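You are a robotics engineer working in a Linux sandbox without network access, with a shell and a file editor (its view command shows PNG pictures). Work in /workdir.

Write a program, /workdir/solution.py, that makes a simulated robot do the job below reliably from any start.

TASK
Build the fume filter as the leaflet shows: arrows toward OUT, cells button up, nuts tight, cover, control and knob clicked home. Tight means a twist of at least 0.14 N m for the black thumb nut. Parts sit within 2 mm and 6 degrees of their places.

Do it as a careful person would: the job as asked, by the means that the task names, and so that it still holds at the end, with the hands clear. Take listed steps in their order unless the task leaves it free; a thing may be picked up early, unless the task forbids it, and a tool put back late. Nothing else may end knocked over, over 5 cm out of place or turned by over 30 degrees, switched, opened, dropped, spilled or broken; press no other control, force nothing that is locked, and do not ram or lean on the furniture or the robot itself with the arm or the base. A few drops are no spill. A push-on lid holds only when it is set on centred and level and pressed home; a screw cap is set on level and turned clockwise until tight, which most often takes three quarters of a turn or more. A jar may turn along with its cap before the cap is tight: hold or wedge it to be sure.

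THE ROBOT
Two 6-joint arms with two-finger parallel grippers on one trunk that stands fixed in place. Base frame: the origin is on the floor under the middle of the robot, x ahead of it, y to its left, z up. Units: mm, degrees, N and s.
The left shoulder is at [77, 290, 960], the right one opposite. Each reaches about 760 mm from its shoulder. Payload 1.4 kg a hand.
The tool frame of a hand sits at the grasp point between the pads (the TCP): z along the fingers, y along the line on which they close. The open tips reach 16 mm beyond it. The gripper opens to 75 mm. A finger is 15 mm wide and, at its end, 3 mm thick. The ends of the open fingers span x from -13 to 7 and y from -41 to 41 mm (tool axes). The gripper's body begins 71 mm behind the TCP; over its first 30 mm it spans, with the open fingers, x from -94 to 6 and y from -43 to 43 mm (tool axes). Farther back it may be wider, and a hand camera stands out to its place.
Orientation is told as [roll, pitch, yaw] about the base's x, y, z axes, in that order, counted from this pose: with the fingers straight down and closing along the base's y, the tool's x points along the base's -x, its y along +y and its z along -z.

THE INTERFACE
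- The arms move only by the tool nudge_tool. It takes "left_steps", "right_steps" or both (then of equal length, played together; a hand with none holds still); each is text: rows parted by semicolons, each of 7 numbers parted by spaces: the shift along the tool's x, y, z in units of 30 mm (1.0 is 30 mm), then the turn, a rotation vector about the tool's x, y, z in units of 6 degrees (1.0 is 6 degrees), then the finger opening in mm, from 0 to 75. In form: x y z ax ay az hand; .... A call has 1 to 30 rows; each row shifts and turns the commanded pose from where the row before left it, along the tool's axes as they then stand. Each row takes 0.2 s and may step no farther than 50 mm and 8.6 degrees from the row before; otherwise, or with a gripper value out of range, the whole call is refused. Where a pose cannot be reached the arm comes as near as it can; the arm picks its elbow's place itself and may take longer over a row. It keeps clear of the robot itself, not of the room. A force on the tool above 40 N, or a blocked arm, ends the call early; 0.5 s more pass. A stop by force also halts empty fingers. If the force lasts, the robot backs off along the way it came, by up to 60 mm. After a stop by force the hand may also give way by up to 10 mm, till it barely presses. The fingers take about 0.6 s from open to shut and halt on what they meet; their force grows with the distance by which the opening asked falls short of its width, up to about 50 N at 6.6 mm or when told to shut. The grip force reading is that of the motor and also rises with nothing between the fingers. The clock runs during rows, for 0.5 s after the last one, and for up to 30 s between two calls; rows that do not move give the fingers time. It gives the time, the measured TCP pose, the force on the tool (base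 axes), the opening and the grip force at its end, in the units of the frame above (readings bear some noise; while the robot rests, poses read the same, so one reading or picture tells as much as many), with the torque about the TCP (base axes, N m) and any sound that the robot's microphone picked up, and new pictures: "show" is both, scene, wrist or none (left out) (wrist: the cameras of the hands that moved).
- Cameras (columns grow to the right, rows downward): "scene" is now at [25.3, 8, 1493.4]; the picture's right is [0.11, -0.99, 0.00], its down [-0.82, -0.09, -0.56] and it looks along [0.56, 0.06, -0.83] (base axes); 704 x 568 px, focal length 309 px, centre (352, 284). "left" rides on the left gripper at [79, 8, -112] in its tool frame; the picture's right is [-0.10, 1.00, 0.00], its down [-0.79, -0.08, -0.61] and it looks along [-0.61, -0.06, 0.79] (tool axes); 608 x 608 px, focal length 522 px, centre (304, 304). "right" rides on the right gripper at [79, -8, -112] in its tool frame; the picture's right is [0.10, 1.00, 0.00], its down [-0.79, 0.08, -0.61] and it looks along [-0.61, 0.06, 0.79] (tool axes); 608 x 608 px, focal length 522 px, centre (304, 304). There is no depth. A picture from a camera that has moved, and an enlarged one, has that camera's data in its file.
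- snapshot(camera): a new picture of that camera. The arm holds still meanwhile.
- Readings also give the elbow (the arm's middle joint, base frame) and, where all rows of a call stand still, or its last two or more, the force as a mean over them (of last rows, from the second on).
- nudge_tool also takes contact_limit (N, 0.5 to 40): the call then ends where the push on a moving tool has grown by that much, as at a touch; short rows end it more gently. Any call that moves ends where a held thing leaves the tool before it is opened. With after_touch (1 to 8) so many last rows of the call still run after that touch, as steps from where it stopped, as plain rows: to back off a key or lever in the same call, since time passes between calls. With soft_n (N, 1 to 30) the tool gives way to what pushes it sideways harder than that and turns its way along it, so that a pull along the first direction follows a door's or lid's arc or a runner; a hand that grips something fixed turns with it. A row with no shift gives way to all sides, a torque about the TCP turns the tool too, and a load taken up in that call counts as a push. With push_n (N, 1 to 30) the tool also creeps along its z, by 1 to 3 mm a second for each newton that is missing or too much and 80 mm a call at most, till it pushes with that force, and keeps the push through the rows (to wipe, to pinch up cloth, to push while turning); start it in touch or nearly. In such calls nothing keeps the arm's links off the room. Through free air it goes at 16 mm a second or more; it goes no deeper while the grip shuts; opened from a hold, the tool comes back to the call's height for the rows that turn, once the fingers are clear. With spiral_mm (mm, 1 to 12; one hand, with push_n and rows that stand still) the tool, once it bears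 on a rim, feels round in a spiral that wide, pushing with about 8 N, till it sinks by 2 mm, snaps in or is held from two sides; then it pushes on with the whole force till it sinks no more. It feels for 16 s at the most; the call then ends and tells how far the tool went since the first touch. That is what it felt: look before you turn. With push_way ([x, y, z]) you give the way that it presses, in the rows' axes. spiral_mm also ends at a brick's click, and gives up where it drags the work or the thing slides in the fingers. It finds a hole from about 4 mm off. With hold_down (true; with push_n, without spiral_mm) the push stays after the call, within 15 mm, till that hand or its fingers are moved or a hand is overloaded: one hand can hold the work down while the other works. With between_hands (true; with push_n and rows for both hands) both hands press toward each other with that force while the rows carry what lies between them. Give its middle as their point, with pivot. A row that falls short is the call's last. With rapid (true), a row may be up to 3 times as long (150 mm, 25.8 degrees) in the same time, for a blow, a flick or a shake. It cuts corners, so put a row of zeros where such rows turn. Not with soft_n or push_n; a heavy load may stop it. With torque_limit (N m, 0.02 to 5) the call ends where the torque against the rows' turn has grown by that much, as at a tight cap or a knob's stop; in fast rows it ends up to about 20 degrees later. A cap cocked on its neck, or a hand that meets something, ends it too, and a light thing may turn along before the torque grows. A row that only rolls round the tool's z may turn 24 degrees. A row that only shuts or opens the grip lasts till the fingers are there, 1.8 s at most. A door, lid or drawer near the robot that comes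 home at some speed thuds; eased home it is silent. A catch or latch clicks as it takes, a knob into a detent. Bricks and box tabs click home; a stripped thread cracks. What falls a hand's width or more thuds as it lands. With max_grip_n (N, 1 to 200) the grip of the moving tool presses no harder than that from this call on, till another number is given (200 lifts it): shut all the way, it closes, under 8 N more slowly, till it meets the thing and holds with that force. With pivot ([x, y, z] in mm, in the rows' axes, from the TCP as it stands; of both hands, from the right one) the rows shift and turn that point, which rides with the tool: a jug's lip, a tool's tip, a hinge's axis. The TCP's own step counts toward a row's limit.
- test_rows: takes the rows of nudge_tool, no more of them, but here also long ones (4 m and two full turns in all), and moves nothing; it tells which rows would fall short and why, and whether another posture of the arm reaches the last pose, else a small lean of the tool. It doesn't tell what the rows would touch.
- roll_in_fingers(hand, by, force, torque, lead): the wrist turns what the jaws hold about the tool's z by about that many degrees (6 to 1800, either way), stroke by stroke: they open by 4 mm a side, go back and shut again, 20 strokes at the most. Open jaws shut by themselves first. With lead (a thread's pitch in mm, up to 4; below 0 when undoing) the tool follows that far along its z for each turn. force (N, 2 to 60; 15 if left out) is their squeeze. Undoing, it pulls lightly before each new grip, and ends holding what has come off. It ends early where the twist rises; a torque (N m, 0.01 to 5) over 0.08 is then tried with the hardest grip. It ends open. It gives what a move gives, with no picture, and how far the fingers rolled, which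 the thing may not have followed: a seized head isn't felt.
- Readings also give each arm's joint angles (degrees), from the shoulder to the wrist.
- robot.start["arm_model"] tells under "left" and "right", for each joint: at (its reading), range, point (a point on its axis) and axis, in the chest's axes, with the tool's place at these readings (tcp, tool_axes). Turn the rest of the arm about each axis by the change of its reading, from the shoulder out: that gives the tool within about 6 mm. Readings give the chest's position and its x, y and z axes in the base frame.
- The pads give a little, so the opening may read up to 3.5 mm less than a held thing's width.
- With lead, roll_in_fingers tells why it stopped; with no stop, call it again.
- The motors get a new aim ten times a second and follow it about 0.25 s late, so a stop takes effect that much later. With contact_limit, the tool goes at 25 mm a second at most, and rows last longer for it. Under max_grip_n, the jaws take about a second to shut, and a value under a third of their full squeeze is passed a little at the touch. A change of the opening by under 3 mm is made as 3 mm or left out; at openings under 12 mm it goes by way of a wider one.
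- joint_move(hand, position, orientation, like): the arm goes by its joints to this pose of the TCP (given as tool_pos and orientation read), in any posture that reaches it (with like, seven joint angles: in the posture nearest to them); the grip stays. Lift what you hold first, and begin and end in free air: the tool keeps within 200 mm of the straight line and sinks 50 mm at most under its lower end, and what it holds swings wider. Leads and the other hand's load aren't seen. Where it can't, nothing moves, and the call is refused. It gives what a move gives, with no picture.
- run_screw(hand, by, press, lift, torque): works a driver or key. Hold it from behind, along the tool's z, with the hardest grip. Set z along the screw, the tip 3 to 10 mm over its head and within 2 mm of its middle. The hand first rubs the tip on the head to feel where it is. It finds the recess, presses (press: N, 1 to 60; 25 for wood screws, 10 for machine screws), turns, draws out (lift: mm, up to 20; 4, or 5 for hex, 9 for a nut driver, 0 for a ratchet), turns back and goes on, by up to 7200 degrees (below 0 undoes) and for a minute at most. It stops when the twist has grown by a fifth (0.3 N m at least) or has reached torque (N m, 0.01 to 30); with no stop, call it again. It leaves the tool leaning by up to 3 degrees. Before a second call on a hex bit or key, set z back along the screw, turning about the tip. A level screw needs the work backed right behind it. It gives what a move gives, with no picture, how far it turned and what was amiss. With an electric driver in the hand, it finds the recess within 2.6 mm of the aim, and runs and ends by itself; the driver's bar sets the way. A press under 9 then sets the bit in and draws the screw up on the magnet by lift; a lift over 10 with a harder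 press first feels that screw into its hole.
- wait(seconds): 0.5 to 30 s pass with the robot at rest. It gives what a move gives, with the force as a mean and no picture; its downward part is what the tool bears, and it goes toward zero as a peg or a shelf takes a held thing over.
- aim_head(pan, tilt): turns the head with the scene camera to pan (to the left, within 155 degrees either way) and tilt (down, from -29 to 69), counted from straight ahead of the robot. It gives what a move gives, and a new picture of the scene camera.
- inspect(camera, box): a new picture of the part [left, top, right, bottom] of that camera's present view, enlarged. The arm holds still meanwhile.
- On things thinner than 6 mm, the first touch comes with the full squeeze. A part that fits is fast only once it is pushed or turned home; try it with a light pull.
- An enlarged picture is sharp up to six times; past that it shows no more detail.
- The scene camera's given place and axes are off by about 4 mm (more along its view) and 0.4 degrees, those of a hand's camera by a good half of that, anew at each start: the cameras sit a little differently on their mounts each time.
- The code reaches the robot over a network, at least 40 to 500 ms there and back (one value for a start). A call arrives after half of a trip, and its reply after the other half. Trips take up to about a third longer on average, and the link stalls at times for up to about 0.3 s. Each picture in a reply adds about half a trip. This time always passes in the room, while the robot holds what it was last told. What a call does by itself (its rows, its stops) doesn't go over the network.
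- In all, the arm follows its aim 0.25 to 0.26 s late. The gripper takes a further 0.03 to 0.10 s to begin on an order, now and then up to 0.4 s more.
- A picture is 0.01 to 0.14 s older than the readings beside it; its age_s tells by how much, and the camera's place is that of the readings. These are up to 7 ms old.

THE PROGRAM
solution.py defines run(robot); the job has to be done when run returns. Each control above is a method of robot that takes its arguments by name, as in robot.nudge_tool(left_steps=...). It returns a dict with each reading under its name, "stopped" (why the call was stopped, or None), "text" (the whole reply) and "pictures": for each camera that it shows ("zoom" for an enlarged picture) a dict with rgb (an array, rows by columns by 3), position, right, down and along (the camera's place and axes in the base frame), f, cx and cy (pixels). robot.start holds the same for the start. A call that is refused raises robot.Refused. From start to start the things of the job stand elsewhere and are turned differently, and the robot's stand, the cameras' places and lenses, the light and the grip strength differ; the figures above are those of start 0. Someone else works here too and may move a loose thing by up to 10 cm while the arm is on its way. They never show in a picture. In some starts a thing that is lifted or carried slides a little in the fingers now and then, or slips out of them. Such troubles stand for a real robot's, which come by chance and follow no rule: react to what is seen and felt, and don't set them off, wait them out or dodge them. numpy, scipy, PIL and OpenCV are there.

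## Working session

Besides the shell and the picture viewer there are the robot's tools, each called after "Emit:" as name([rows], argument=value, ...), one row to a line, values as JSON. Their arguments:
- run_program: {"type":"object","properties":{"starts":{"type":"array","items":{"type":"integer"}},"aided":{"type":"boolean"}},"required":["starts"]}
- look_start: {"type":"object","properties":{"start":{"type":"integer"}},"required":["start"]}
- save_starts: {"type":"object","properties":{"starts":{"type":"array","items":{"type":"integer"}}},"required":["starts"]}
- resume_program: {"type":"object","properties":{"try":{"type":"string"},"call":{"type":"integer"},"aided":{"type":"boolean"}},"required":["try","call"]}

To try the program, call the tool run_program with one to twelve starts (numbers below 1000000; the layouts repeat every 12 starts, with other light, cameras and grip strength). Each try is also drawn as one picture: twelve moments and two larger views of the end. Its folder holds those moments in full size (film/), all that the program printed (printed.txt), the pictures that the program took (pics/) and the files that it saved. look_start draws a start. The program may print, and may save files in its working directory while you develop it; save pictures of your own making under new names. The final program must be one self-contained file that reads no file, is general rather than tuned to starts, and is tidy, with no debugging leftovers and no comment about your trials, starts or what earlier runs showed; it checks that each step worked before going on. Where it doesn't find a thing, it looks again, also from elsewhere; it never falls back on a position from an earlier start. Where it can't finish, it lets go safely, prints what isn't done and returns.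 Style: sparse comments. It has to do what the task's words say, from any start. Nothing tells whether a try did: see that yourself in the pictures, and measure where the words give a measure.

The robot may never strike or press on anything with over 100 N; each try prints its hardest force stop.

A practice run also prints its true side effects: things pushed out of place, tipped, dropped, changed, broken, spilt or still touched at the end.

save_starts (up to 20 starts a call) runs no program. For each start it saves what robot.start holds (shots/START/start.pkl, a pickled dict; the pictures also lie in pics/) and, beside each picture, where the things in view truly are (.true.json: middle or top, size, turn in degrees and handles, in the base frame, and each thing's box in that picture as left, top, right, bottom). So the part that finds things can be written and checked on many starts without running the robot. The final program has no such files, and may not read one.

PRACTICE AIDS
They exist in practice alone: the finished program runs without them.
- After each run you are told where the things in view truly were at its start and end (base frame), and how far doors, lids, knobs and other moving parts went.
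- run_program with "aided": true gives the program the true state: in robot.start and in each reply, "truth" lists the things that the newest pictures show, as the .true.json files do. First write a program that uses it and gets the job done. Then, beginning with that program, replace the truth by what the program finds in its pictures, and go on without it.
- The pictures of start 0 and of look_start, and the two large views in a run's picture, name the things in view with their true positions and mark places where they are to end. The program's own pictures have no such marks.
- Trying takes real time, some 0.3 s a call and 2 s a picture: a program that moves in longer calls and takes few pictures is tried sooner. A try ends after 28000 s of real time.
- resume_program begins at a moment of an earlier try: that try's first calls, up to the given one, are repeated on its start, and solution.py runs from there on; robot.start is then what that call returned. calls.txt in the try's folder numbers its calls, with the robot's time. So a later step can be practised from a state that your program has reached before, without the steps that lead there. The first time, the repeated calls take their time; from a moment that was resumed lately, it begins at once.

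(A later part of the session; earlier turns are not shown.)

```bash
cd /workdir && cat dev/dbg.py && cat src/e_arm.py
```

```text
import pickle, time, traceback, os
np.set_printoptions(precision=1, suppress=True, linewidth=200)
NAMES={'filter base':BASE,'filter grille':GRILLE,'dust filter':DUST,'pleated filter':PLEATED,'carbon cartridge':CARBON,'filter fan':FAN,'filter hood':HOOD,'damper ring':RING,'battery cell':CELL,'black thumb nut':NUT,'cell cover':COVER,'speed control':CONTROL,'speed knob':KNOB}
class Rec:
    def __init__(s, robot):
        s.robot = robot; s.start = robot.start; s.Refused = robot.Refused; s.n = 0; s.last = robot.start; s.truth = robot.start.get('truth'); s.calls = []; s.shots = []
    def __getattr__(s, name):
        f = getattr(s.robot, name)
        def call(**kw):
            r = f(**kw); s.n += 1
            if 'time_s' in r: s.last = r
            if r.get('truth'): s.truth = r['truth']
            if r.get('pictures'): s.shots.append({c: {**p, 'rgb': cv2.imencode('.jpg', p['rgb'], [1, 97, cv2.IMWRITE_JPEG_SAMPLING_FACTOR, cv2.IMWRITE_JPEG_SAMPLING_FACTOR_444])[1]} for c, p in r['pictures'].items()})
            s.calls.append((name, kw, {k: v for k, v in r.items() if k not in ('pictures',)}))
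            extra = [l for l in r['text'].split('\n') if not l.startswith(('left_', 'right_', 'time_s', 'chest', 'head pan', 'stops so far', 'left joints', 'right joints'))]
            if extra and name not in ('snapshot', 'inspect', 'aim_head'): dbg.say('   >', name, ' | '.join(extra)[:400])
            return r
        return call
class dbg:
    f = None; robot = None; k = 0; t0 = time.time(); base = 0
    @classmethod
    def say(c, *a):
        if c.f is None: c.f = open('log.txt', 'w')
        print('%4d %5.0f' % (c.robot.n + c.base, c.robot.last['time_s']) if c.robot else '', *[('%.2f' % v if isinstance(v, float) else v) for v in a], file=c.f, flush=True)
    @staticmethod
    def overlay(v, nodes, others):
        im = (255 * (v.rgb / 255.) ** .7).astype(np.uint8)
        for nd in nodes:
            E = v.contour(nd, others)
            if not len(E): continue
            _, u, n, _ = v.normals(nd, E)
            for a, b in zip(u, n):
                t = np.array([b[1], -b[0]]) * 1.2
                cv2.line(im, tuple(((a - t) * 16).astype(int).tolist()), tuple(((a + t) * 16).astype(int).tolist()), (255, 255, 0), 1, cv2.LINE_AA, 4)
        return im
    @classmethod
    def save(c, name, im):
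        cv2.imwrite('%s_%04d.jpg' % (name, c.robot.n + c.base), im[:, :, ::-1], [1, 88])
    @classmethod
    def survey(c, B, v):
        c.save('s', c.overlay(v, B.parts, B.parts)); c.say('survey level', B.level, 'missing', [k.name for k in B.missing()], 'real %.0f' % (time.time() - c.t0))
    @classmethod
    def look(c, B, arm, views, seen, others, support, prior):
        c.save('l', np.hstack([c.overlay(v, seen, others) for v in views]))
        c.say('  look', arm.side[0], offset(prior[arm.hand], arm.hand.T), ' '.join('%s:%.2f%s' % (p.kind.name[:4], s[0], '' if norm(offset(prior[p], p.T)) < 2 else offset(prior[p], p.T)) for p, s in support.items()))
    @classmethod
    def seat(c, B, part, seat):
        msg = ''
        T = c.robot.truth or []
        b = [t for t in T if t['name'] == 'filter base']
        if b:
            W = shift(*b[0]['centre'][:2], 740) @ turn(2, b[0]['yaw']); m = [t for t in T if NAMES.get(t['name']) is part.kind]
            if m:
                t = min(m, key=lambda t: norm(apply(inv(W), t['centre']) - seat[:3, 3]))
                msg = ('true', apply(inv(W), t['centre']), 'yaw', t['yaw'] - b[0]['yaw'], 'tilt', t['tilt'], t['foot_top_z'])
        c.say('SEAT', part.kind.name, seat[:3, 3], offset(seat, inv(B.base.world) @ part.world), *msg, 'real %.0f' % (time.time() - c.t0))
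    @classmethod
    def state(c, B):
        ref = lambda p: None if p.parent is None else 'base' if p.parent is B.base else [a.hand for a in B.arms].index(p.parent)
        skip = ('robot', 'hand', 'fingers', 'camera', 'load', 'wide', 'reply')
        return dict(parts=[(p.kind.name, ref(p), {k: (v and STEPS.index(v)) if k == 'step' else v for k, v in vars(p).items() if k not in ('kind', 'parent', 'shape')}) for p in B.parts],
                    arms=[({k: v for k, v in vars(a).items() if k not in skip}, a.camera.T, a.hand.T, [f.T for f in a.fingers]) for a in B.arms],
                    rest={k: v for k, v in vars(B).items() if k not in ('robot', 'arms', 'parts', 'base', 'whole', 'missed', 'lost')})
    @classmethod
    def mark(c, B, tag=''):
        pickle.dump(c.state(B), open('m_%04d.pkl' % (c.robot.n + c.base), 'wb')); c.say('MARK', tag)
    @classmethod
    def restore(c, B, path):
        S = pickle.load(open(path, 'rb')); S = S.get('S', S); kinds = {k.name: k for k in KIT}; B.parts = []; c.base = int(path[-8:-4])
        for name, ref, v in S['parts']:
            p = Part(kinds[name], None); vars(p).update(v); p.step = None if p.step is None else STEPS[p.step]; B.parts.append(p)
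            if p.kind is BASE: B.base = p
        for p, (_, ref, _) in zip(B.parts, S['parts']):
            p.parent = None if ref is None else B.base if ref == 'base' else B.arms[ref].hand
            if ref in (0, 1): B.arms[ref].load = p
        for a, (v, C, H, F) in zip(B.arms, S['arms']):
            vars(a).update(v); a.camera.T = C; a.hand.T = H
            for f, T in zip(a.fingers, F): f.T = T
        vars(B).update(S['rest'])
def recorded(f, tag):
    def g(B, *a, **kw):
        S = dbg.state(B); n = dbg.robot.n + dbg.base; dbg.robot.shots = []
        args = [('arm', B.arms.index(x)) if x in B.arms else ('part', B.parts.index(x)) if x in B.parts else ('v', x) for x in [tuple(v) if isinstance(v, np.ndarray) and v.ndim == 1 else v.tolist() if isinstance(v, np.ndarray) else v for v in a]]
        try: return f(B, *a, **kw)
        finally: pickle.dump(dict(S=S, args=args, kw=kw, shots=dbg.robot.shots, truth=dbg.robot.truth), open('%s_%04d.pkl' % (tag, n + 1 if tag == 'k' else dbg.robot.n + dbg.base), 'wb'))
    return g
def run(robot):
    Bench.look = recorded(Bench.look, 'k'); Bench.survey = recorded(Bench.survey, 'v')
    dbg.robot = robot = Rec(robot)
    if robot.start['time_s'] > 1:
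        robot.start = {**pickle.load(open('/workdir/shots/0/start.pkl', 'rb')), **{k: v for k, v in robot.start.items() if k != 'pictures'}}
    try: go(robot)
    except Exception: dbg.say(traceback.format_exc()); print(traceback.format_exc()[-300:])
    finally: pickle.dump(robot.calls, open('calls.pkl', 'wb'))
# ---------------------------------------------------------------- the arms

DOWN = np.diag([-1.0, 1.0, -1.0, 1.0])
TOOL = DOWN @ shift(44, 0, 166.3)
LIMITS = np.array([[-70, -30, 30, -80, 12, -112], [95, 100, 150, 84, 168, 112]])
TIP = 16
SAG, PLAY = np.array([0, 0.35, -0.2, 0.1, 0, 0]), np.array([0.4, 1.4, 0.65, 0.65, 0.7, 0.6])
STIFFNESS = np.array([80, 80, 80, 10, 10, 10]) * 1000 * DEG ** 2
# joint zeros, tool mount, stand, sag of the joints that bear weight, and what holds only near the last look
ERRORS = np.r_[[1.5] * 6, [2.0] * 3, [0.5] * 3, [6.0] * 3, [0.5] * 3, [1.5] * 4, [1.2] * 3, [0.3] * 3]


def finger_shape(s):
    cuts = ((TIP, -6, 3), (-13, -28, 7.5), (-34, -52, 16), (-44, -66, 20), (-65, -66, 20))
    return Shape([Solid([(x, s * y, z) for z, back, t in piece for x in (back, 7) for y in (0, t)], step=3)
                  for piece in (cuts[:2], cuts[1:])])


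def finger_outline(s):
    inner = [(4.5, 0, 15), (-4.9, 0, 15), (-11.5, 0, 8.2), (-20.4, 0, -2.8), (-27, 0, -13.8)]
    outer = [(6.5, s * y, z) for y, z in ((2, 15.2), (3.4, 8.2), (5.3, -2.8), (7.2, -12.8), (14.3, -29.8))]
    shape = finger_shape(s)
    shape.solids = []
    shape.edges = np.vstack([stroke(a, b, -UP, -UP, step=1.5) for line in (inner, outer)
                             for a, b in zip(line, line[1:])])
    return shape


FINGERS = [finger_shape(s) for s in (1, -1)]
PALM = Shape([block(101, 116, -85, -65, -43.5, step=6), block(68, 68, -200, -85, -44, step=6)])
CAMERA = Shape([block(44, 44, -32, -1, step=5)])


def links(sign, q):
    T, out = shift(60, 300 * sign, 960), []
    for step, axis, a in (((0, 0, 0), 2, -sign * q[0]), ((20, 0, 0), 1, q[1]), ((0, 0, 264), 1, q[2] - 90),
                          ((245, 0, 60), 1, q[3] - 90), ((0, 0, -74), 0, sign * (q[4] - 90)),
                          ((0, 0, 0), 2, sign * q[5])):
        T = T @ shift(*step) @ turn(axis, a)
        out.append(T)
    return out


def forward(sign, q):
    return links(sign, q)[-1] @ TOOL


def backward(sign, T):
    """Joint angles for a tool pose, with the elbow stretched where it is out of reach."""
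    W = T @ inv(TOOL)
    w = W[:3, 3] - (60, 300 * sign, 960)
    swing = bearing(w)
    M = turn(2, -swing) @ W
    pitch = np.arctan2(M[0, 2], M[2, 2])
    x, z = np.hypot(*w[:2]) - 20 + 74 * np.sin(pitch), w[2] + 74 * np.cos(pitch)
    fore = np.hypot(245, 60)
    bend = np.arccos(np.clip((x * x + z * z - 264 ** 2 - fore ** 2) / (2 * 264 * fore), -1, 1))
    shoulder = np.arctan2(x, z) - np.arctan2(fore * np.sin(bend), 264 + fore * np.cos(bend))
    elbow = bend + np.arctan2(60, 245)
    return np.array([-sign * swing * DEG, shoulder, elbow, pitch + np.pi - shoulder - elbow,
                     np.pi / 2 - sign * np.arcsin(np.clip(M[1, 2], -1, 1)),
                     sign * np.arctan2(M[1, 0], M[1, 1])]) / DEG


def jacobian(sign, q, point):
    """Shift of the point (mm) and turn (degrees) for a degree of each joint."""
    frames = links(sign, q)
    axes = np.array([s * T[:3, k] for T, k, s in zip(frames, (2, 1, 1, 1, 0, 2), (-sign, 1, 1, 1, sign, sign))])
    return np.r_[DEG * np.cross(axes, point - np.array([T[:3, 3] for T in frames])).T, axes.T]


def within(q, margin=0):
    return ((q > LIMITS[0] + margin) & (q < LIMITS[1] - margin)).all()


class Arm:
    """Poses given to an arm are true ones: it learns how its readings err and how its joints lag."""

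    def __init__(self, robot, side):
        self.robot, self.side, self.sign = robot, side, 1 if side == 'left' else -1
        self.hand = Node(np.eye(4), None, PALM, 2)
        self.fingers = [Node(np.eye(4), self.hand, shape, 1) for shape in FINGERS]
        self.error, self.doubt, self.last_look = np.zeros(len(ERRORS)), np.diag(ERRORS ** 2), np.zeros(6)
        self.landings = [(np.zeros(6), np.zeros(6))] * 4
        self.load, self.held, self.origin, self.slipped = None, 0, None, False
        self.force, self.sounds, self.twists, self.parked = 200, '', [0.09] * 3, False
        self.read(robot.start)
        self.aim, self.opening = self.reading, min(self.gap, 75)
        self.mount = inv(self.reading) @ camera_frame(robot.start['pictures'][side])
        self.camera = Node(self.mount, self.hand, CAMERA)

    # what the readings mean

    @property
    def clicked(self):
        return 'snap' in self.sounds

    def read(self, reply):
        self.reply, self.gap = reply, reply[self.side + '_opening']
        R = Rotation.from_euler('xyz', reply[self.side + '_orientation'], degrees=True).as_matrix()
        self.stand_at(frame(R, reply[self.side + '_tool_pos']) @ DOWN)
        for s, finger in zip((1, -1), self.fingers):
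            finger.T = shift(0, s * self.gap / 2, 0)

    def stand_at(self, reading):
        self.reading, self.q = reading, backward(self.sign, reading)
        self.hand.T = self.pose(self.q)

    def nearness(self, q):
        return np.exp(-(norm(q - self.last_look) / 40) ** 2)

    def error_map(self, q, near):
        T = forward(self.sign, q)
        J = jacobian(self.sign, q, T[:3, 3])
        stand = np.eye(6)
        stand[:3, 3:] = DEG * np.cross(np.eye(3), T[:3, 3] - (450, 0, 800)).T
        weight = -jacobian(self.sign, q, apply(T, (-30, 0, -110)))[2] / (DEG * np.array([1, 400, 250, 100, 100, 1]))
        return np.c_[J, np.kron(np.eye(2), T[:3, :3]), stand, (J * weight)[:, 1:5], near * np.eye(6)]

    def misreading(self, q):
        return self.error_map(q, self.nearness(q)) @ self.error

    def pose(self, q):
        return moved(forward(self.sign, q), self.misreading(q))

    def joints(self, T, rounds=2):
        q = backward(self.sign, T)
        for _ in range(rounds):
            q = backward(self.sign, moved(T, -self.misreading(q)))
        return q

    def expect(self):
        """The covariance of the hand's pose before a look from here."""
        keep = np.r_[np.ones(len(ERRORS) - 6), [0.97 * self.nearness(self.q)] * 6]
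        self.error, self.last_look = self.error * keep, self.q
        self.doubt = self.doubt * np.outer(keep, keep) + np.diag((1 - keep ** 2) * ERRORS ** 2)
        self.hand.T = self.pose(self.q)
        H = self.error_map(self.q, 1)
        return H @ self.doubt @ H.T

    def learn(self, covariance):
        """Takes the hand's pose as a look has just measured it."""
        H = self.error_map(self.q, 1)
        S = H @ self.doubt @ H.T
        gain = self.doubt @ H.T @ np.linalg.inv(S)
        self.error = self.error + gain @ (offset(self.reading, self.hand.T) - H @ self.error)
        self.doubt = self.doubt - gain @ (S - covariance) @ gain.T

    def view(self, around=None, width=0):
        """A picture of the hand camera; enlarged, if a point and a width in mm are given."""
        if around is None:
            reply = self.robot.snapshot(camera=self.side)
            picture = reply['pictures'][self.side]
            self.wide = View(picture, self.camera)
        else:
            u, depth = self.wide.project(around)
            half = np.clip(width / 2 * self.wide.f / depth, 55, 300)
            u = np.clip(u, half, self.wide.size - half)
            reply = self.robot.inspect(camera=self.side, box=np.r_[u - half, u + half].tolist())
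            picture = reply['pictures']['zoom']
        self.sounds += str(reply.get('heard', ''))
        self.stand_at(camera_frame(picture) @ inv(self.mount))
        return self.wide if around is None else View(picture, self.camera)

    def wake(self):
        """Measures how the camera sits on the hand."""
        self.relax()
        self.grip(75)
        reply = self.call('nudge_tool', show='wrist', **{self.side + '_steps': '0 0 0 0 0 0 75'})
        picture = reply['pictures'][self.side]
        self.mount = self.camera.T = told = inv(self.reading) @ camera_frame(picture)
        view = View(picture, self.camera)
        edges = [Node(f.T, self.hand, finger_outline(s)) for s, f in zip((1, -1), self.fingers)]
        samples = [view.normals(e, view.contour(e, [])) for e in edges]
        miss, _ = view.best_shift(np.vstack([s[1] for s in samples]), np.vstack([s[2] for s in samples]), 28)
        self.camera.T = told @ shift(*(-miss * 140 / view.f), 0)
        fit([view], edges, {self.camera: [2] * 3 + [0.2] * 3}, [], (1.5, 1.5, 1, 0.7, 0.5, 0.4), {self.camera: told})

    # the hand's room

    def body(self, T=None, opening=None):
        """The hand's pieces; at another pose and opening, if given."""
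        if T is None:
            return self.fingers + [self.hand]
        return [Node(T @ shift(0, s * opening / 2, 0), shape=f) for s, f in zip((1, -1), FINGERS)] + [
            Node(T, shape=PALM), Node(T @ self.camera.T, shape=CAMERA)]

    def lowest(self, T):
        pieces = self.body(T, self.gap) + ([Node(T @ self.load.T, shape=self.load.shape)] if self.load else [])
        return min(apply(n.T, n.shape.corners)[:, 2].min() for n in pieces)

    def leaning(self, T, elbow=34):
        """Joint angles for T, with the hand leant outward as far as the reach demands."""
        q = self.joints(T)
        T = moved(T, -self.misreading(q))
        axis = np.r_[0, 0, 0, -links(self.sign, q)[0][:3, 1]]
        low, high = 0, 45
        while (q[2] < elbow or q[3] > LIMITS[1, 3] or low) and high - low > 0.02:
            q = backward(self.sign, moved(T, axis * (lean := (low + high) / 2)))
            low, high = (lean, high) if q[2] < elbow or q[3] > LIMITS[1, 3] else (max(low, 1e-6), lean)
        return q

    # moving

    def call(self, name, **arguments):
        reply = getattr(self.robot, name)(**arguments)
        self.read(reply)
        self.sounds += str(reply.get('heard', ''))
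        self.slipped = bool(self.load) and (self.slipped or 'left the tool' in str(reply['stopped'])
                                            or self.gap < self.held - 3)
        if reply['stopped'] or name == 'joint_move':
            self.aim = self.reading
        return reply

    def send(self, aims, **options):
        """Plays commanded poses as rows."""
        rows, last = [], self.aim
        for T in aims:
            x = offset(last, T)
            n = int(max(norm(x[:3]) / 45, norm(x[3:]) / 8)) + 1
            for k in range(n):
                A = moved(last, x * k / n)[:3, :3]
                rows.append((moved(last, x * (k + 1) / n), np.r_[x[:3] @ A / 30, x[3:] @ A / 6] / n))
            last = T
        for i in range(0, len(rows), 30):
            text = '; '.join(' '.join(f'{v:.5f}' for v in (*row, self.opening)) for _, row in rows[i:i + 30])
            self.aim = rows[i:i + 30][-1][0]
            if stop := self.call('nudge_tool', **{self.side + '_steps': text}, **options)['stopped']:
                raise Changed(stop)

    def lag(self, q, way):
        """Where the joints come to rest beside their command, after moving that way."""
        weights = np.array([np.exp(-(norm(q - at) / 25) ** 2) + 0.04 for at, _ in self.landings])
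        return SAG - way * PLAY + weights @ np.array([miss for _, miss in self.landings]) / weights.sum()

    def leads(self, start, path, way, pace=5):
        """Commands that take the joints from start along the path; they jump the play where a joint turns back."""
        aims = []
        for q in path:
            step = q - start
            if (turned := np.sign(step) * (abs(step) > 0.06)).tolist() != way.tolist():
                way = turned
                aims.append(start - self.lag(start, way))
            n = int(abs(step).max() / pace) + 1
            aims += [start + step * (k + 1) / n - self.lag(q, way) for k in range(n)]
            start = q
        return aims

    def follow(self, aims, **options):
        self.send([forward(self.sign, q) for q in aims + aims[-1:] * 2], **options)

    def glide(self, path, pace=5, **options):
        self.follow(self.leads(self.q, path, np.full(6, np.nan), pace), **options)

    def line(self, T, pace=8, **options):
        start, elbow = self.hand.T, min(self.q[2] - 0.5, self.joints(T)[2] - 0.5, 34)
        x = offset(start, T)
        n = int(max(norm(x[:3]) / pace, norm(x[3:]) / 4)) + 1
        self.glide([self.leaning(moved(start, x * (k + 1) / n), max(elbow, 26)) for k in range(n)], **options)

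    def rise(self, h):
        self.line(raised(self.hand.T, h), 12)

    def travel(self, T, floor, near=0):
        """Goes over to T with nothing of the hand or its load lower than floor on the way."""
        def aloft(A):
            return raised(A, max(floor - self.lowest(A), 0))

        if (h := floor - self.lowest(self.hand.T)) > 4:
            self.rise(h)
        self.relax()
        start, end = self.q, self.leaning(aloft(T))
        n = int(abs(end - start).max() / 14) + 1
        if abs(end - start).max() > near:
            self.glide([self.leaning(aloft(self.pose(start + (end - start) * (k + 1) / n))) for k in range(n)], 7)

    def come_down(self, T, drop):
        """Comes straight down on T. Each joint first takes up its play, so that it lands the same each time."""
        n = int(np.ceil(drop / 8))
        elbow = np.clip(self.joints(T)[2] - 3, 26, 34)
        path = np.array([self.leaning(raised(T, drop * k / n), elbow) for k in range(n, -1, -1)])
        way = np.array([-1, 1, 1 if path[-1, 2] > path[-2, 2] else -1, -1, -1, -1])
        start = path[0] - 2 * way
        aims = self.leads(self.q, [start], np.zeros(6)) + [q - self.lag(path[-1], way) for q in (start, *path)]
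        self.follow(aims)
        self.call('wait', seconds=0.5)  # the joints creep a little after a move
        self.landings.append((self.q, np.clip(self.q - aims[-1] - SAG + way * PLAY, -1.5, 1.5)))

    def sink(self, h):
        """Carries a descent on by h, with the joints lagging as they do now."""
        n = int(abs(h) / 8) + 1
        lead = backward(self.sign, self.aim) - self.q
        self.follow([self.joints(raised(self.hand.T, -h * (k + 1) / n)) + lead for k in range(n)])

    def push(self):
        """The downward push that the hand reads, with the joints' friction."""
        return self.reply.get(self.side + '_mean force', self.reply[self.side + '_wrist_force'])[2]

    def sink_to(self, z, slack, force=10):
        """Sinks to that height, pressing only lightly on what is in the way. Tells whether it got there."""
        short, free = 0, self.push()
        while (h := self.hand.T[2, 3] - z) > slack and short < 7 and self.push() < free + force:
            step = min(h + min(short, 3), 14)
            self.sink(step)
            short += max(self.hand.T[2, 3] - z - h + step, 0.3)
        return h <= slack

    def pressing(self, q, force):
        """How far the command has to lie beside q for the fingertips to press straight down."""
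        return -force * jacobian(self.sign, q, apply(forward(self.sign, q), (0, 0, TIP)))[2] / STIFFNESS

    def bear(self, q, point, force):
        """Presses straight down at the point, from the joint angles q."""
        lead = -force * jacobian(self.sign, q, point - self.hand.T[:3, 3] + self.reading[:3, 3])[2] / STIFFNESS
        start, end = backward(self.sign, self.aim), q + lead - SAG + PLAY * np.tanh(lead)
        self.follow([start + (end - start) * k / 3 for k in (1, 2, 3)])

    def upright(self, centre, roll):
        """The hand pointing straight down, rolled against the way that the arm stretches."""
        return shift(*centre) @ turn(2, bearing(centre - (60, 300 * self.sign, 0)) + roll) @ DOWN

    def roll(self):
        return wrap(bearing(self.hand.T[:3, 0]) - bearing(self.upright(self.hand.T[:3, 3], 0)[:3, 0]))

    def unwind(self, centre, to):
        """Rolls the open hand back about its TCP."""
        rolls = np.linspace(self.roll(), to, int(abs(to - self.roll()) / 7.9) + 2)[1:]
        self.glide([self.joints(self.upright(centre, a)) for a in rolls], 9)

    def twist(self):
        """The clockwise twist that the hand gives, beyond the wrist's own friction."""
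        readings, idle = [self.reply[self.side + '_ft_torque'][2]], np.median(self.twists)
        if readings[0] > idle + 0.05:
            readings += [self.call('wait', seconds=0.5)[self.side + '_ft_torque'][2] for _ in range(3)]
        self.twists.append(np.mean(readings))
        return self.twists[-1] - idle

    def wring(self, centre, end, torque, loaded):
        """Rolls clockwise to the end or up to the torque, by small steps once the twist rises. It presses down
        meanwhile, so that the work does not turn along. Returns the greatest twist and the angle rolled."""
        start, roll, most, small = self.roll(), self.roll(), 0, 0
        while roll > end and most < torque and small < 7:
            loaded = loaded or most > 0.07
            rolls = [roll - 4.5] if loaded else np.linspace(roll, max(roll - 27, end), 5)[1:]
            aims = [self.joints(self.upright(centre, a)) for a in rolls]
            self.follow([q - SAG + self.pressing(q, 18 if loaded else 11) for q in aims])
            roll, most, small = rolls[-1], max(most, self.twist()), small + loaded
            dbg.say('  wring', roll, self.twists[-1], most, backward(self.sign, self.aim)[5] - self.q[5], self.hand.T[:3, 3] - centre, self.gap) if most > 0.05 or roll <= end else None  #D
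        self.relax()
        return most, start - roll

    def press(self, point, most, clicks):
        """Presses down ever harder, till it clicks or the hand slides off."""
        def bear(force):
            try:
                self.bear(self.q, point(), force)
            except Changed:  # a part that gives way all at once can set off the force stop
                if self.slipped:
                    raise

        start = self.hand.T
        for force in np.linspace(5, most, int(np.ceil(most / 5))):
            bear(force)
            dbg.say('   press', force, offset(start, self.hand.T)[:3], self.reply.get(self.side + '_mean force'))  #D
            if clicks and self.clicked or norm(offset(start, self.hand.T)[:2]) > 3 + 0.25 * force:
                break
        bear(0)

    def seek(self, width, force=8):
        """Feels round for the hole that the load belongs in."""
        self.call('nudge_tool', push_n=force, spiral_mm=width, push_way=(-self.hand.T[2, :3]).tolist(),
                  **{self.side + '_steps': f'0 0 0 0 0 0 {self.opening}'})
        self.relax()

    def relax(self):
        """Brings the command into line with the readings."""
        try:
            self.call('joint_move', hand=self.side, position=self.reply[self.side + '_tool_pos'],
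                      orientation=self.reply[self.side + '_orientation'])
        except self.robot.Refused:
            self.send([self.reading])

    def grip(self, opening, force=None):
        self.opening = float(np.clip(opening, 0, 75))
        self.force = force or self.force
        self.send([self.aim], max_grip_n=self.force)
        self.send([self.aim] * 2)

    def park(self, floor):
        self.travel(shift(250, 80 + 420 * self.sign, 960) @ turn(2, 10 + 20 * self.sign) @ DOWN, floor)
        self.parked = True
```

```bash
cd /workdir && sed -i "s/'whole', 'missed', 'lost')})/'whole', 'missed', 'lost', 'mishaps')})/" dev/dbg.py && grep -c mishaps dev/dbg.py && python dev/build.py dev/x1.py && cat src/f_bench.py
```

```text
1
# ---------------------------------------------------------------- knowing the bench

KIT = (BASE, HOOD, COVER, PLEATED, DUST, CARBON, CARBON, KNOB, CELL, CELL, RING, RING, CONTROL, FAN,
       GRILLE, GRILLE, NUT, NUT)
GRID = np.dstack(np.meshgrid(np.arange(200, 900, 5.0), np.arange(-620, 620, 5.0), indexing='ij'))
SURE = 0.85
# how freely a fit may shift (mm) and turn (degrees) a part
SEATED, GUIDED = (0.4, 0.4, 0.3, 0.4, 0.4, 0.6), (0.15, 0.15, 3, 0.5, 0.5, 0.5)
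ASKEW, LYING = (2, 2, 4, 3, 3, 3), (2.5, 2.5, 0.05, 0.05, 0.05, 2.5)
HIDDEN = (0.5, 0.5, 0.05, 0.05, 0.05, 0.3)
HELD, SLID = (0.6, 0.3, 0.6, 0.7, 0.8, 0.7), (1.5, 0.3, 1.5, 0.7, 2.5, 0.7)


class Bench:
    """Keeps track of where every part is."""

    def __init__(self, robot):
        self.robot = robot
        self.arms = [Arm(robot, side) for side in ('left', 'right')]
        self.parts, self.lost, self.missed, self.stale = [], {}, [], False
        self.base, self.room, self.whole = None, None, None
        self.level = robot.start['chest position'][2] - 220

    @property
    def floor(self):
        return self.level + 100

    @property
    def steps(self):
        """What is left to do."""
        return [step for step in STEPS if not any(p.step is step and p.tight for p in self.parts)]

    def buried(self, step):
        """Whether a later part lies over the step's seat."""
        return any(p.step and p.step.covers(step) for p in self.parts)

    def turn_to(self, arm, opening):
        """Gives the bench over to this arm."""
        for other in self.arms:
            if other is not arm and not other.parked:
                other.park(self.floor)
        arm.opening, arm.parked = min(opening, 75), False

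    def loose(self, kind=None):
        return [p for p in self.parts if p.parent is None and p is not self.base and kind in (None, p.kind)]

    def forget(self, part):
        self.parts.remove(part)
        self.lost[part.kind] = part.world

    def welcome(self, part, view, arms):
        """Takes in a part that has turned up. A panel has most likely tumbled no farther than it had to."""
        if part.kind in PANELS and part.kind in self.lost:
            part.T = min((part.T @ A for A in ROLLS), key=lambda T: norm(offset(self.lost[part.kind], T)[3:]))
        self.parts.append(part)
        view.orient(part, self.parts + arms)
        return part

    def overview(self):
        """The bench as the head sees it, joined from two enlarged pictures."""
        whole = self.robot.snapshot(camera='scene')['pictures']['scene']
        view = self.whole = View(whole, Node(camera_frame(whole)))
        (_, bottom), (_, top), (middle, _) = view.project(np.array(
            [(240, 0, self.level), (820, 0, self.level + 50), (450, 30, self.level)]))[0]
        width = (bottom - top) * view.size[0] / view.size[1]
        a, b = (self.robot.inspect(camera='scene', box=[float(v) for v in (left, top, left + width, bottom)])
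                ['pictures']['zoom'] for left in (middle - width, middle))
        return View({**a, 'rgb': np.hstack([a['rgb'], b['rgb']])}, Node(camera_frame(a)))

    def closeup(self, point, width):
        """An enlarged picture of the head camera, about width mm across."""
        u, depth = self.whole.project(point)
        half = width / 2 * self.whole.f / depth * self.whole.size / self.whole.size[0]
        u = np.clip(u, half, self.whole.size - half)
        picture = self.robot.inspect(camera='scene', box=np.r_[u - half, u + half].tolist())['pictures']['zoom']
        return View(picture, Node(camera_frame(picture)))

    def survey(self):
        for arm in self.arms:
            arm.park(self.floor)
        if self.base is None:
            self.robot.aim_head(pan=0, tilt=54)
        view = self.overview()
        hands = [n for arm in self.arms for n in arm.body() + [arm.camera]]
        finder = Finder(view, self.level, hands)
        if self.base is None:
            self.base = finder.find(BASE, [], False)
            if self.base is None:
                raise Changed('the base is not to be seen')
            fit([view], [self.base], {self.base: (15, 15, 15, 0.05, 0.05, 2)}, hands, (1.5, 1, 1, 0.7, 0.7, 0.5))
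            finder.level = self.level = self.base.T[2, 3]
            self.parts = [self.base]
        else:
            self.follow_base(finder)
        self.recheck(finder)
        self.search(finder)
        for part in self.loose():
            view.orient(part, self.parts + hands)
        if self.room is None:
            self.map_table(finder)
        if self.missed:
            self.audit(finder)
        self.stale = False
        dbg.survey(self, view)  #D

    def follow_base(self, finder):
        """Finds the base again, with all that is built on it."""
        view, base, start = finder.view, self.base, self.base.T
        built = [p for p in self.parts if base in p.chain()]
        others, results = built + finder.arms, []
        for yaw, reach in [(0, 4), *itertools.product(range(-32, 33, 4), (48, 150)), (None, 4)]:
            if yaw is None and not (found := finder.find(BASE, [], False)):
                break
            base.T = found.T if yaw is None else start @ turn(2, yaw)
            u, n = (np.vstack([view.normals(p, view.contour(p, others))[k] for p in built])[::2] for k in (1, 2))
            miss = view.best_shift(u, n, reach)[0]
            miss += view.best_shift(u + miss, n, reach // 8 + 1)[0]
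            base.T = frame(base.T[:3, :3], view.on_level(view.project(base.T[:3, 3])[0] + miss, self.level))
            fit([view], built, {base: (5, 5, 0.05, 0.05, 0.05, 4)}, others, (3, 2, 1.5, 1, 0.7, 0.7))
            shares, counts = np.array([view.support(p, others, 1.0) for p in built]).T
            results.append((shares @ counts / (counts.sum() + 1), base.T))
            dbg.say('  base?', yaw, results[-1][0], offset(start, base.T)) if yaw == 0 else None  #D
            if results[0][0] > 0.6:
                break
        base.T = max(results, key=lambda r: r[0])[1]

    def recheck(self, finder):
        """Forgets the loose parts that are gone from their places."""
        for part in self.loose():
            trial = Part(part.kind, part.T)
            others = [p for p in self.parts if p is not part]
            if len(finder.view.contour(part, others + finder.arms)) < 0.4 * len(finder.view.contour(part, [])):
                continue
            fit([finder.view], [trial], {trial: (3, 3, 0.05, 0.1, 0.1, 3)}, others + finder.arms, (2, 1.5, 1, 0.7))
            if finder.merit(trial, finder.paint(part.kind.colour), others) < 0.55:
                self.forget(part)
            elif norm(offset(part.T, trial.T)) > 4:
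                part.T = trial.T

    def missing(self):
        kinds = list(KIT)
        for part in self.parts:
            kinds.remove(part.kind)
        return kinds

    def search(self, finder):
        """At first all parts stand upright. What turns up later may have fallen, and is looked at more closely."""
        if self.room is None:
            for kind in self.missing():
                if (part := finder.find(kind, self.parts, False)) and part.merit > 0.75:
                    self.parts.append(part)
        for kind in self.missing():
            self.spot(kind, finder)

    def spot(self, kind, finder):
        """Searches the head's view for a part that is not known yet."""
        refuted = []
        while len(refuted) < 3 and (rough := finder.find(kind, self.parts + refuted, True)):
            near = Finder(self.closeup(rough.T[:3, 3], 330), self.level, finder.arms)
            part = near.find(kind, self.parts, True)
            dbg.say('  refound', kind.name, rough.T[:3, 3], rough.T[2, :3], rough.merit, part and (part.T[:3, 3], part.T[2, :3], round(float(part.merit), 2)))  #D
            if part and part.merit > SURE:
                return self.welcome(part, near.view, finder.arms)
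            refuted.append(rough)
        return None

    def look_around(self, kind):
        """Searches with the hand cameras for a part that the head does not see."""
        dbg.say('look around', kind.name)  #D
        for x, y, roll in itertools.product((420, 540), (100, -200, 330), (0, -60, 60)):
            arm = self.arms[y < 0]
            self.turn_to(arm, 75)
            arm.travel(arm.upright(np.array([x, y, self.level + 150]), roll), self.floor)
            finder = Finder(self.look(arm, None), self.level, arm.body())
            if (part := finder.find(kind, self.parts, True)) and part.merit > SURE:
                return self.welcome(part, finder.view, arm.body())
        return None

    def unseen(self, parts):
        """Those of the built-in parts that the head does not see in their places."""
        view, start = self.closeup(self.base.T[:3, 3] + 40 * UP, 260), self.base.T
        built = [p for p in self.parts if self.base in p.chain()]
        fit([view], built, {self.base: (4, 4, 2, 0.5, 0.5, 2)}, self.parts, (3, 2, 1.5, 1, 0.7, 0.7))
        dbg.say('audit', [(p.kind.name[:5], *np.round(view.support(p, self.parts, 1.0), 2).tolist()) for p in parts])  #D
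        shares = {p: view.support(p, self.parts, 1.0)[0] for p in parts}
        self.base.T = start
        return sorted((p for p in parts if shares[p] < 0.5), key=shares.get)

    def audit(self, finder):
        """Forgets the built-in parts that are missed in their places and turn up elsewhere."""
        for part in self.unseen([p for p in self.parts if p in self.missed]):
            if self.spot(part.kind, finder) or not self.buried(part.step) and self.look_around(part.kind):
                dbg.say('STRAYED', part.kind.name)  #D
                self.forget(part)
        for part in self.missed:
            part.vouched = True
        self.missed = []

    def map_table(self, finder):
        """For each point of the grid, how far it is from the table's edge and from things that are not parts."""
        u, _ = finder.view.project(np.dstack([GRID, np.full(GRID.shape[:2], self.level)]))
        top = (finder.table > 0.5) | (swell(covered(finder.view, self.parts), 6) > 0)
        top = cv2.remap(top.astype(np.uint8), u.astype(np.float32), None, cv2.INTER_NEAREST)
        self.room = 5 * cv2.distanceTransform(cv2.medianBlur(top, 3), cv2.DIST_L2, 5)

    def room_at(self, P):
        i, j = np.clip((P[..., :2] - GRID[0, 0]) / 5 + 0.5, 0, np.array(self.room.shape) - 1).astype(int).T
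        return self.room[i, j]

    # looking with a hand

    def align(self, view, arm, seen, others, reach, rolls):
        """Turns the hand's pose about its camera till the parts lie roughly on their pictures."""
        C, back, trials = arm.camera.world, inv(arm.camera.T), []
        edges = [(p, view.contour(p, others)) for p in seen]
        for roll in rolls:
            arm.hand.T = C @ turn(2, roll) @ back
            u, n = (np.vstack([view.normals(p, E)[k] for p, E in edges]) for k in (1, 2))
            some = slice(None, None, len(u) // 400 + 1)
            miss, score = view.best_shift(u[some], n[some], reach)
            miss = miss / view.f / DEG
            trials.append((score, C @ turn(2, roll) @ turn(0, miss[1]) @ turn(1, -miss[0]) @ back))
        arm.hand.T = max(trials, key=lambda t: t[0])[1]

    def freedom(self, part):
        return SEATED if part.seat is not None else ASKEW if part.parent or leans(part.T) else LYING

    def best_of(self, view, part, guesses, freedom, others):
        """Fits the part from each guess and keeps the pose that the picture bears out best."""
        results = []
        for part.T in guesses:
            fit([view], [part], {part: freedom}, others, (3, 2, 1.5, 1, 0.7, 0.5))
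            share, count = view.support(part, others)
            results.append((share * count / (count + 8), part.T))
        part.T = max(results, key=lambda r: r[0])[1]

    def height(self, view, part, seat, others):
        """How high over its seat the picture shows the part; infinite if it is not in its guide.
        The part is left as it is seen."""
        parent, found = part.parent, part.world
        part.attach(self.base)
        self.best_of(view, part, [raised(seat, h) for h in (0, 3, 6, 10, 15, 20)], GUIDED, others)
        share, miss = view.support(part, others)[0], offset(seat, part.T)
        dbg.say('   sits', share, miss)  #D
        guided = share >= 0.4 and norm(miss[:2]) < 1.8 and norm(miss[3:5]) < 4
        if not guided:
            self.best_of(view, part, [inv(self.base.world) @ found, part.T], ASKEW, others)
        part.attach(parent)
        return miss[2] if guided else np.inf

    def check_load(self, view, load, others):
        """Finds how the load sits in the fingers. It is taken to have slid only where that fits clearly better."""
        start = load.T
        fit([view], [load], {load: HELD}, others, (1, 0.7, 0.5))
        steady, share = load.T, view.support(load, others)[0]
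        self.best_of(view, load, [start], SLID, others)
        if max(share, view.support(load, others)[0]) < 0.6:
            slides = itertools.product((0, -7, 7), (0,), (0, -8, 8, 16), (0,), (0, -12, 12, -25, 25), (0,))
            self.best_of(view, load, [moved(start, np.array(x)) for x in slides], SLID, others)
        if view.support(load, others)[0] < share + 0.08:
            load.T = steady

    def catch(self, view, part, others):
        """Searches the surroundings for a part on the table whose outline has not found its picture."""
        share, count = view.support(part, others)
        if share > 0.6 or count < 15:
            return False
        _, u, n, depth = view.normals(part, view.contour(part, others))
        miss, _ = view.best_shift(u, n, int(9 * view.f / depth.mean()))
        guess = frame(part.T[:3, :3], view.on_level(view.project(part.T[:3, 3])[0] + miss, part.T[2, 3]))
        self.best_of(view, part, [part.T] + [moved(guess, np.r_[[0] * 5, a]) for a in (0, -5, 5)], LYING, others)
        return view.support(part, others)[0] > share + 0.15

    def look(self, arm, target, around=None):
        """Measures the hand, its load and the parts in view against each other."""
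        view, load = arm.view(), arm.load
        doubt = arm.expect()
        others = self.parts + arm.body()
        seen = [p for p in self.parts if p in (target, load) or len(view.contour(p, others)) > 10
                and view.project(p.world[:3, 3])[0][1] < 0.72 * view.size[1]]
        prior = {n: n.T for n in seen + [arm.hand]} | {p: p.seat for p in seen if p.seat is not None}
        if load:
            self.check_load(view, load, others)
        unsure = bool(np.trace(doubt[3:, 3:]) > 1.5)
        if fixed := [p for p in seen if p is not load]:
            self.align(view, arm, fixed, others, *((72, (-4, -2, 0, 2, 4)) if unsure else (36, (-2, 0, 2))))
        free = {arm.hand: doubt} | {p: self.freedom(p) for p in fixed}
        if load and load.kind is HOOD and self.base in free:
            free[self.base] = HIDDEN
        C = fit([view], fixed, free, others, (4, 3, 3) * unsure + (2.5, 2, 1.5, 1, 0.7, 0.5), prior)
        loose = [p for p in seen if p in self.loose()]
        if any([self.catch(view, p, others) for p in loose]):
            C = fit([view], fixed, free, others, (1.5, 1, 1, 0.7, 0.7, 0.5), prior)
        support = {p: view.support(p, others) for p in seen}
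        dbg.look(self, arm, [view], seen, others, support, prior)  #D
        self.missed += [p for p, (share, count) in support.items() if p.step and share < 0.4 and count > 25]
        gone = [p for p, (share, count) in support.items() if not p.step
                and (share < 0.35 if p in (target, load) else share < 0.2 and count > 30 and not p.vouched)]
        for part in gone:
            self.stale = part.vouched = True
        if gone := [p for p in gone if target in loose or p in (target, load, self.base)]:
            for node, T in prior.items():
                node.T = T
            if target in gone and target not in (load, self.base):
                self.forget(target)
            raise Changed(f'the {gone[0].kind.name} is not where it was')
        arm.learn(C[arm.hand])
        if around is not None:
            view = arm.view(around, 100)
            before = {n: n.T for n in seen + [arm.hand]}  #D
            C = fit([view], seen, C | ({load: HELD} if load else {}), others, (0.6, 0.4, 0.3))
            dbg.look(self, arm, [view], seen, others, {target: view.support(target, others)}, before)  #D
            arm.learn(C[arm.hand])
        for part in set(loose) - {target}:
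            if support[part][0] < 0.7 or support[part][1] < 30 or norm(part.T[:2, 3] - arm.hand.T[:2, 3]) > 200:
                part.T = prior[part]
        if self.base in seen and (target in loose or norm(self.base.T[:2, 3] - arm.hand.T[:2, 3]) > 160):
            self.base.T = prior[self.base]
        if target in loose and view.orient(target, others):
            raise Changed(f'the {target.kind.name} faces another way')
        return view
```

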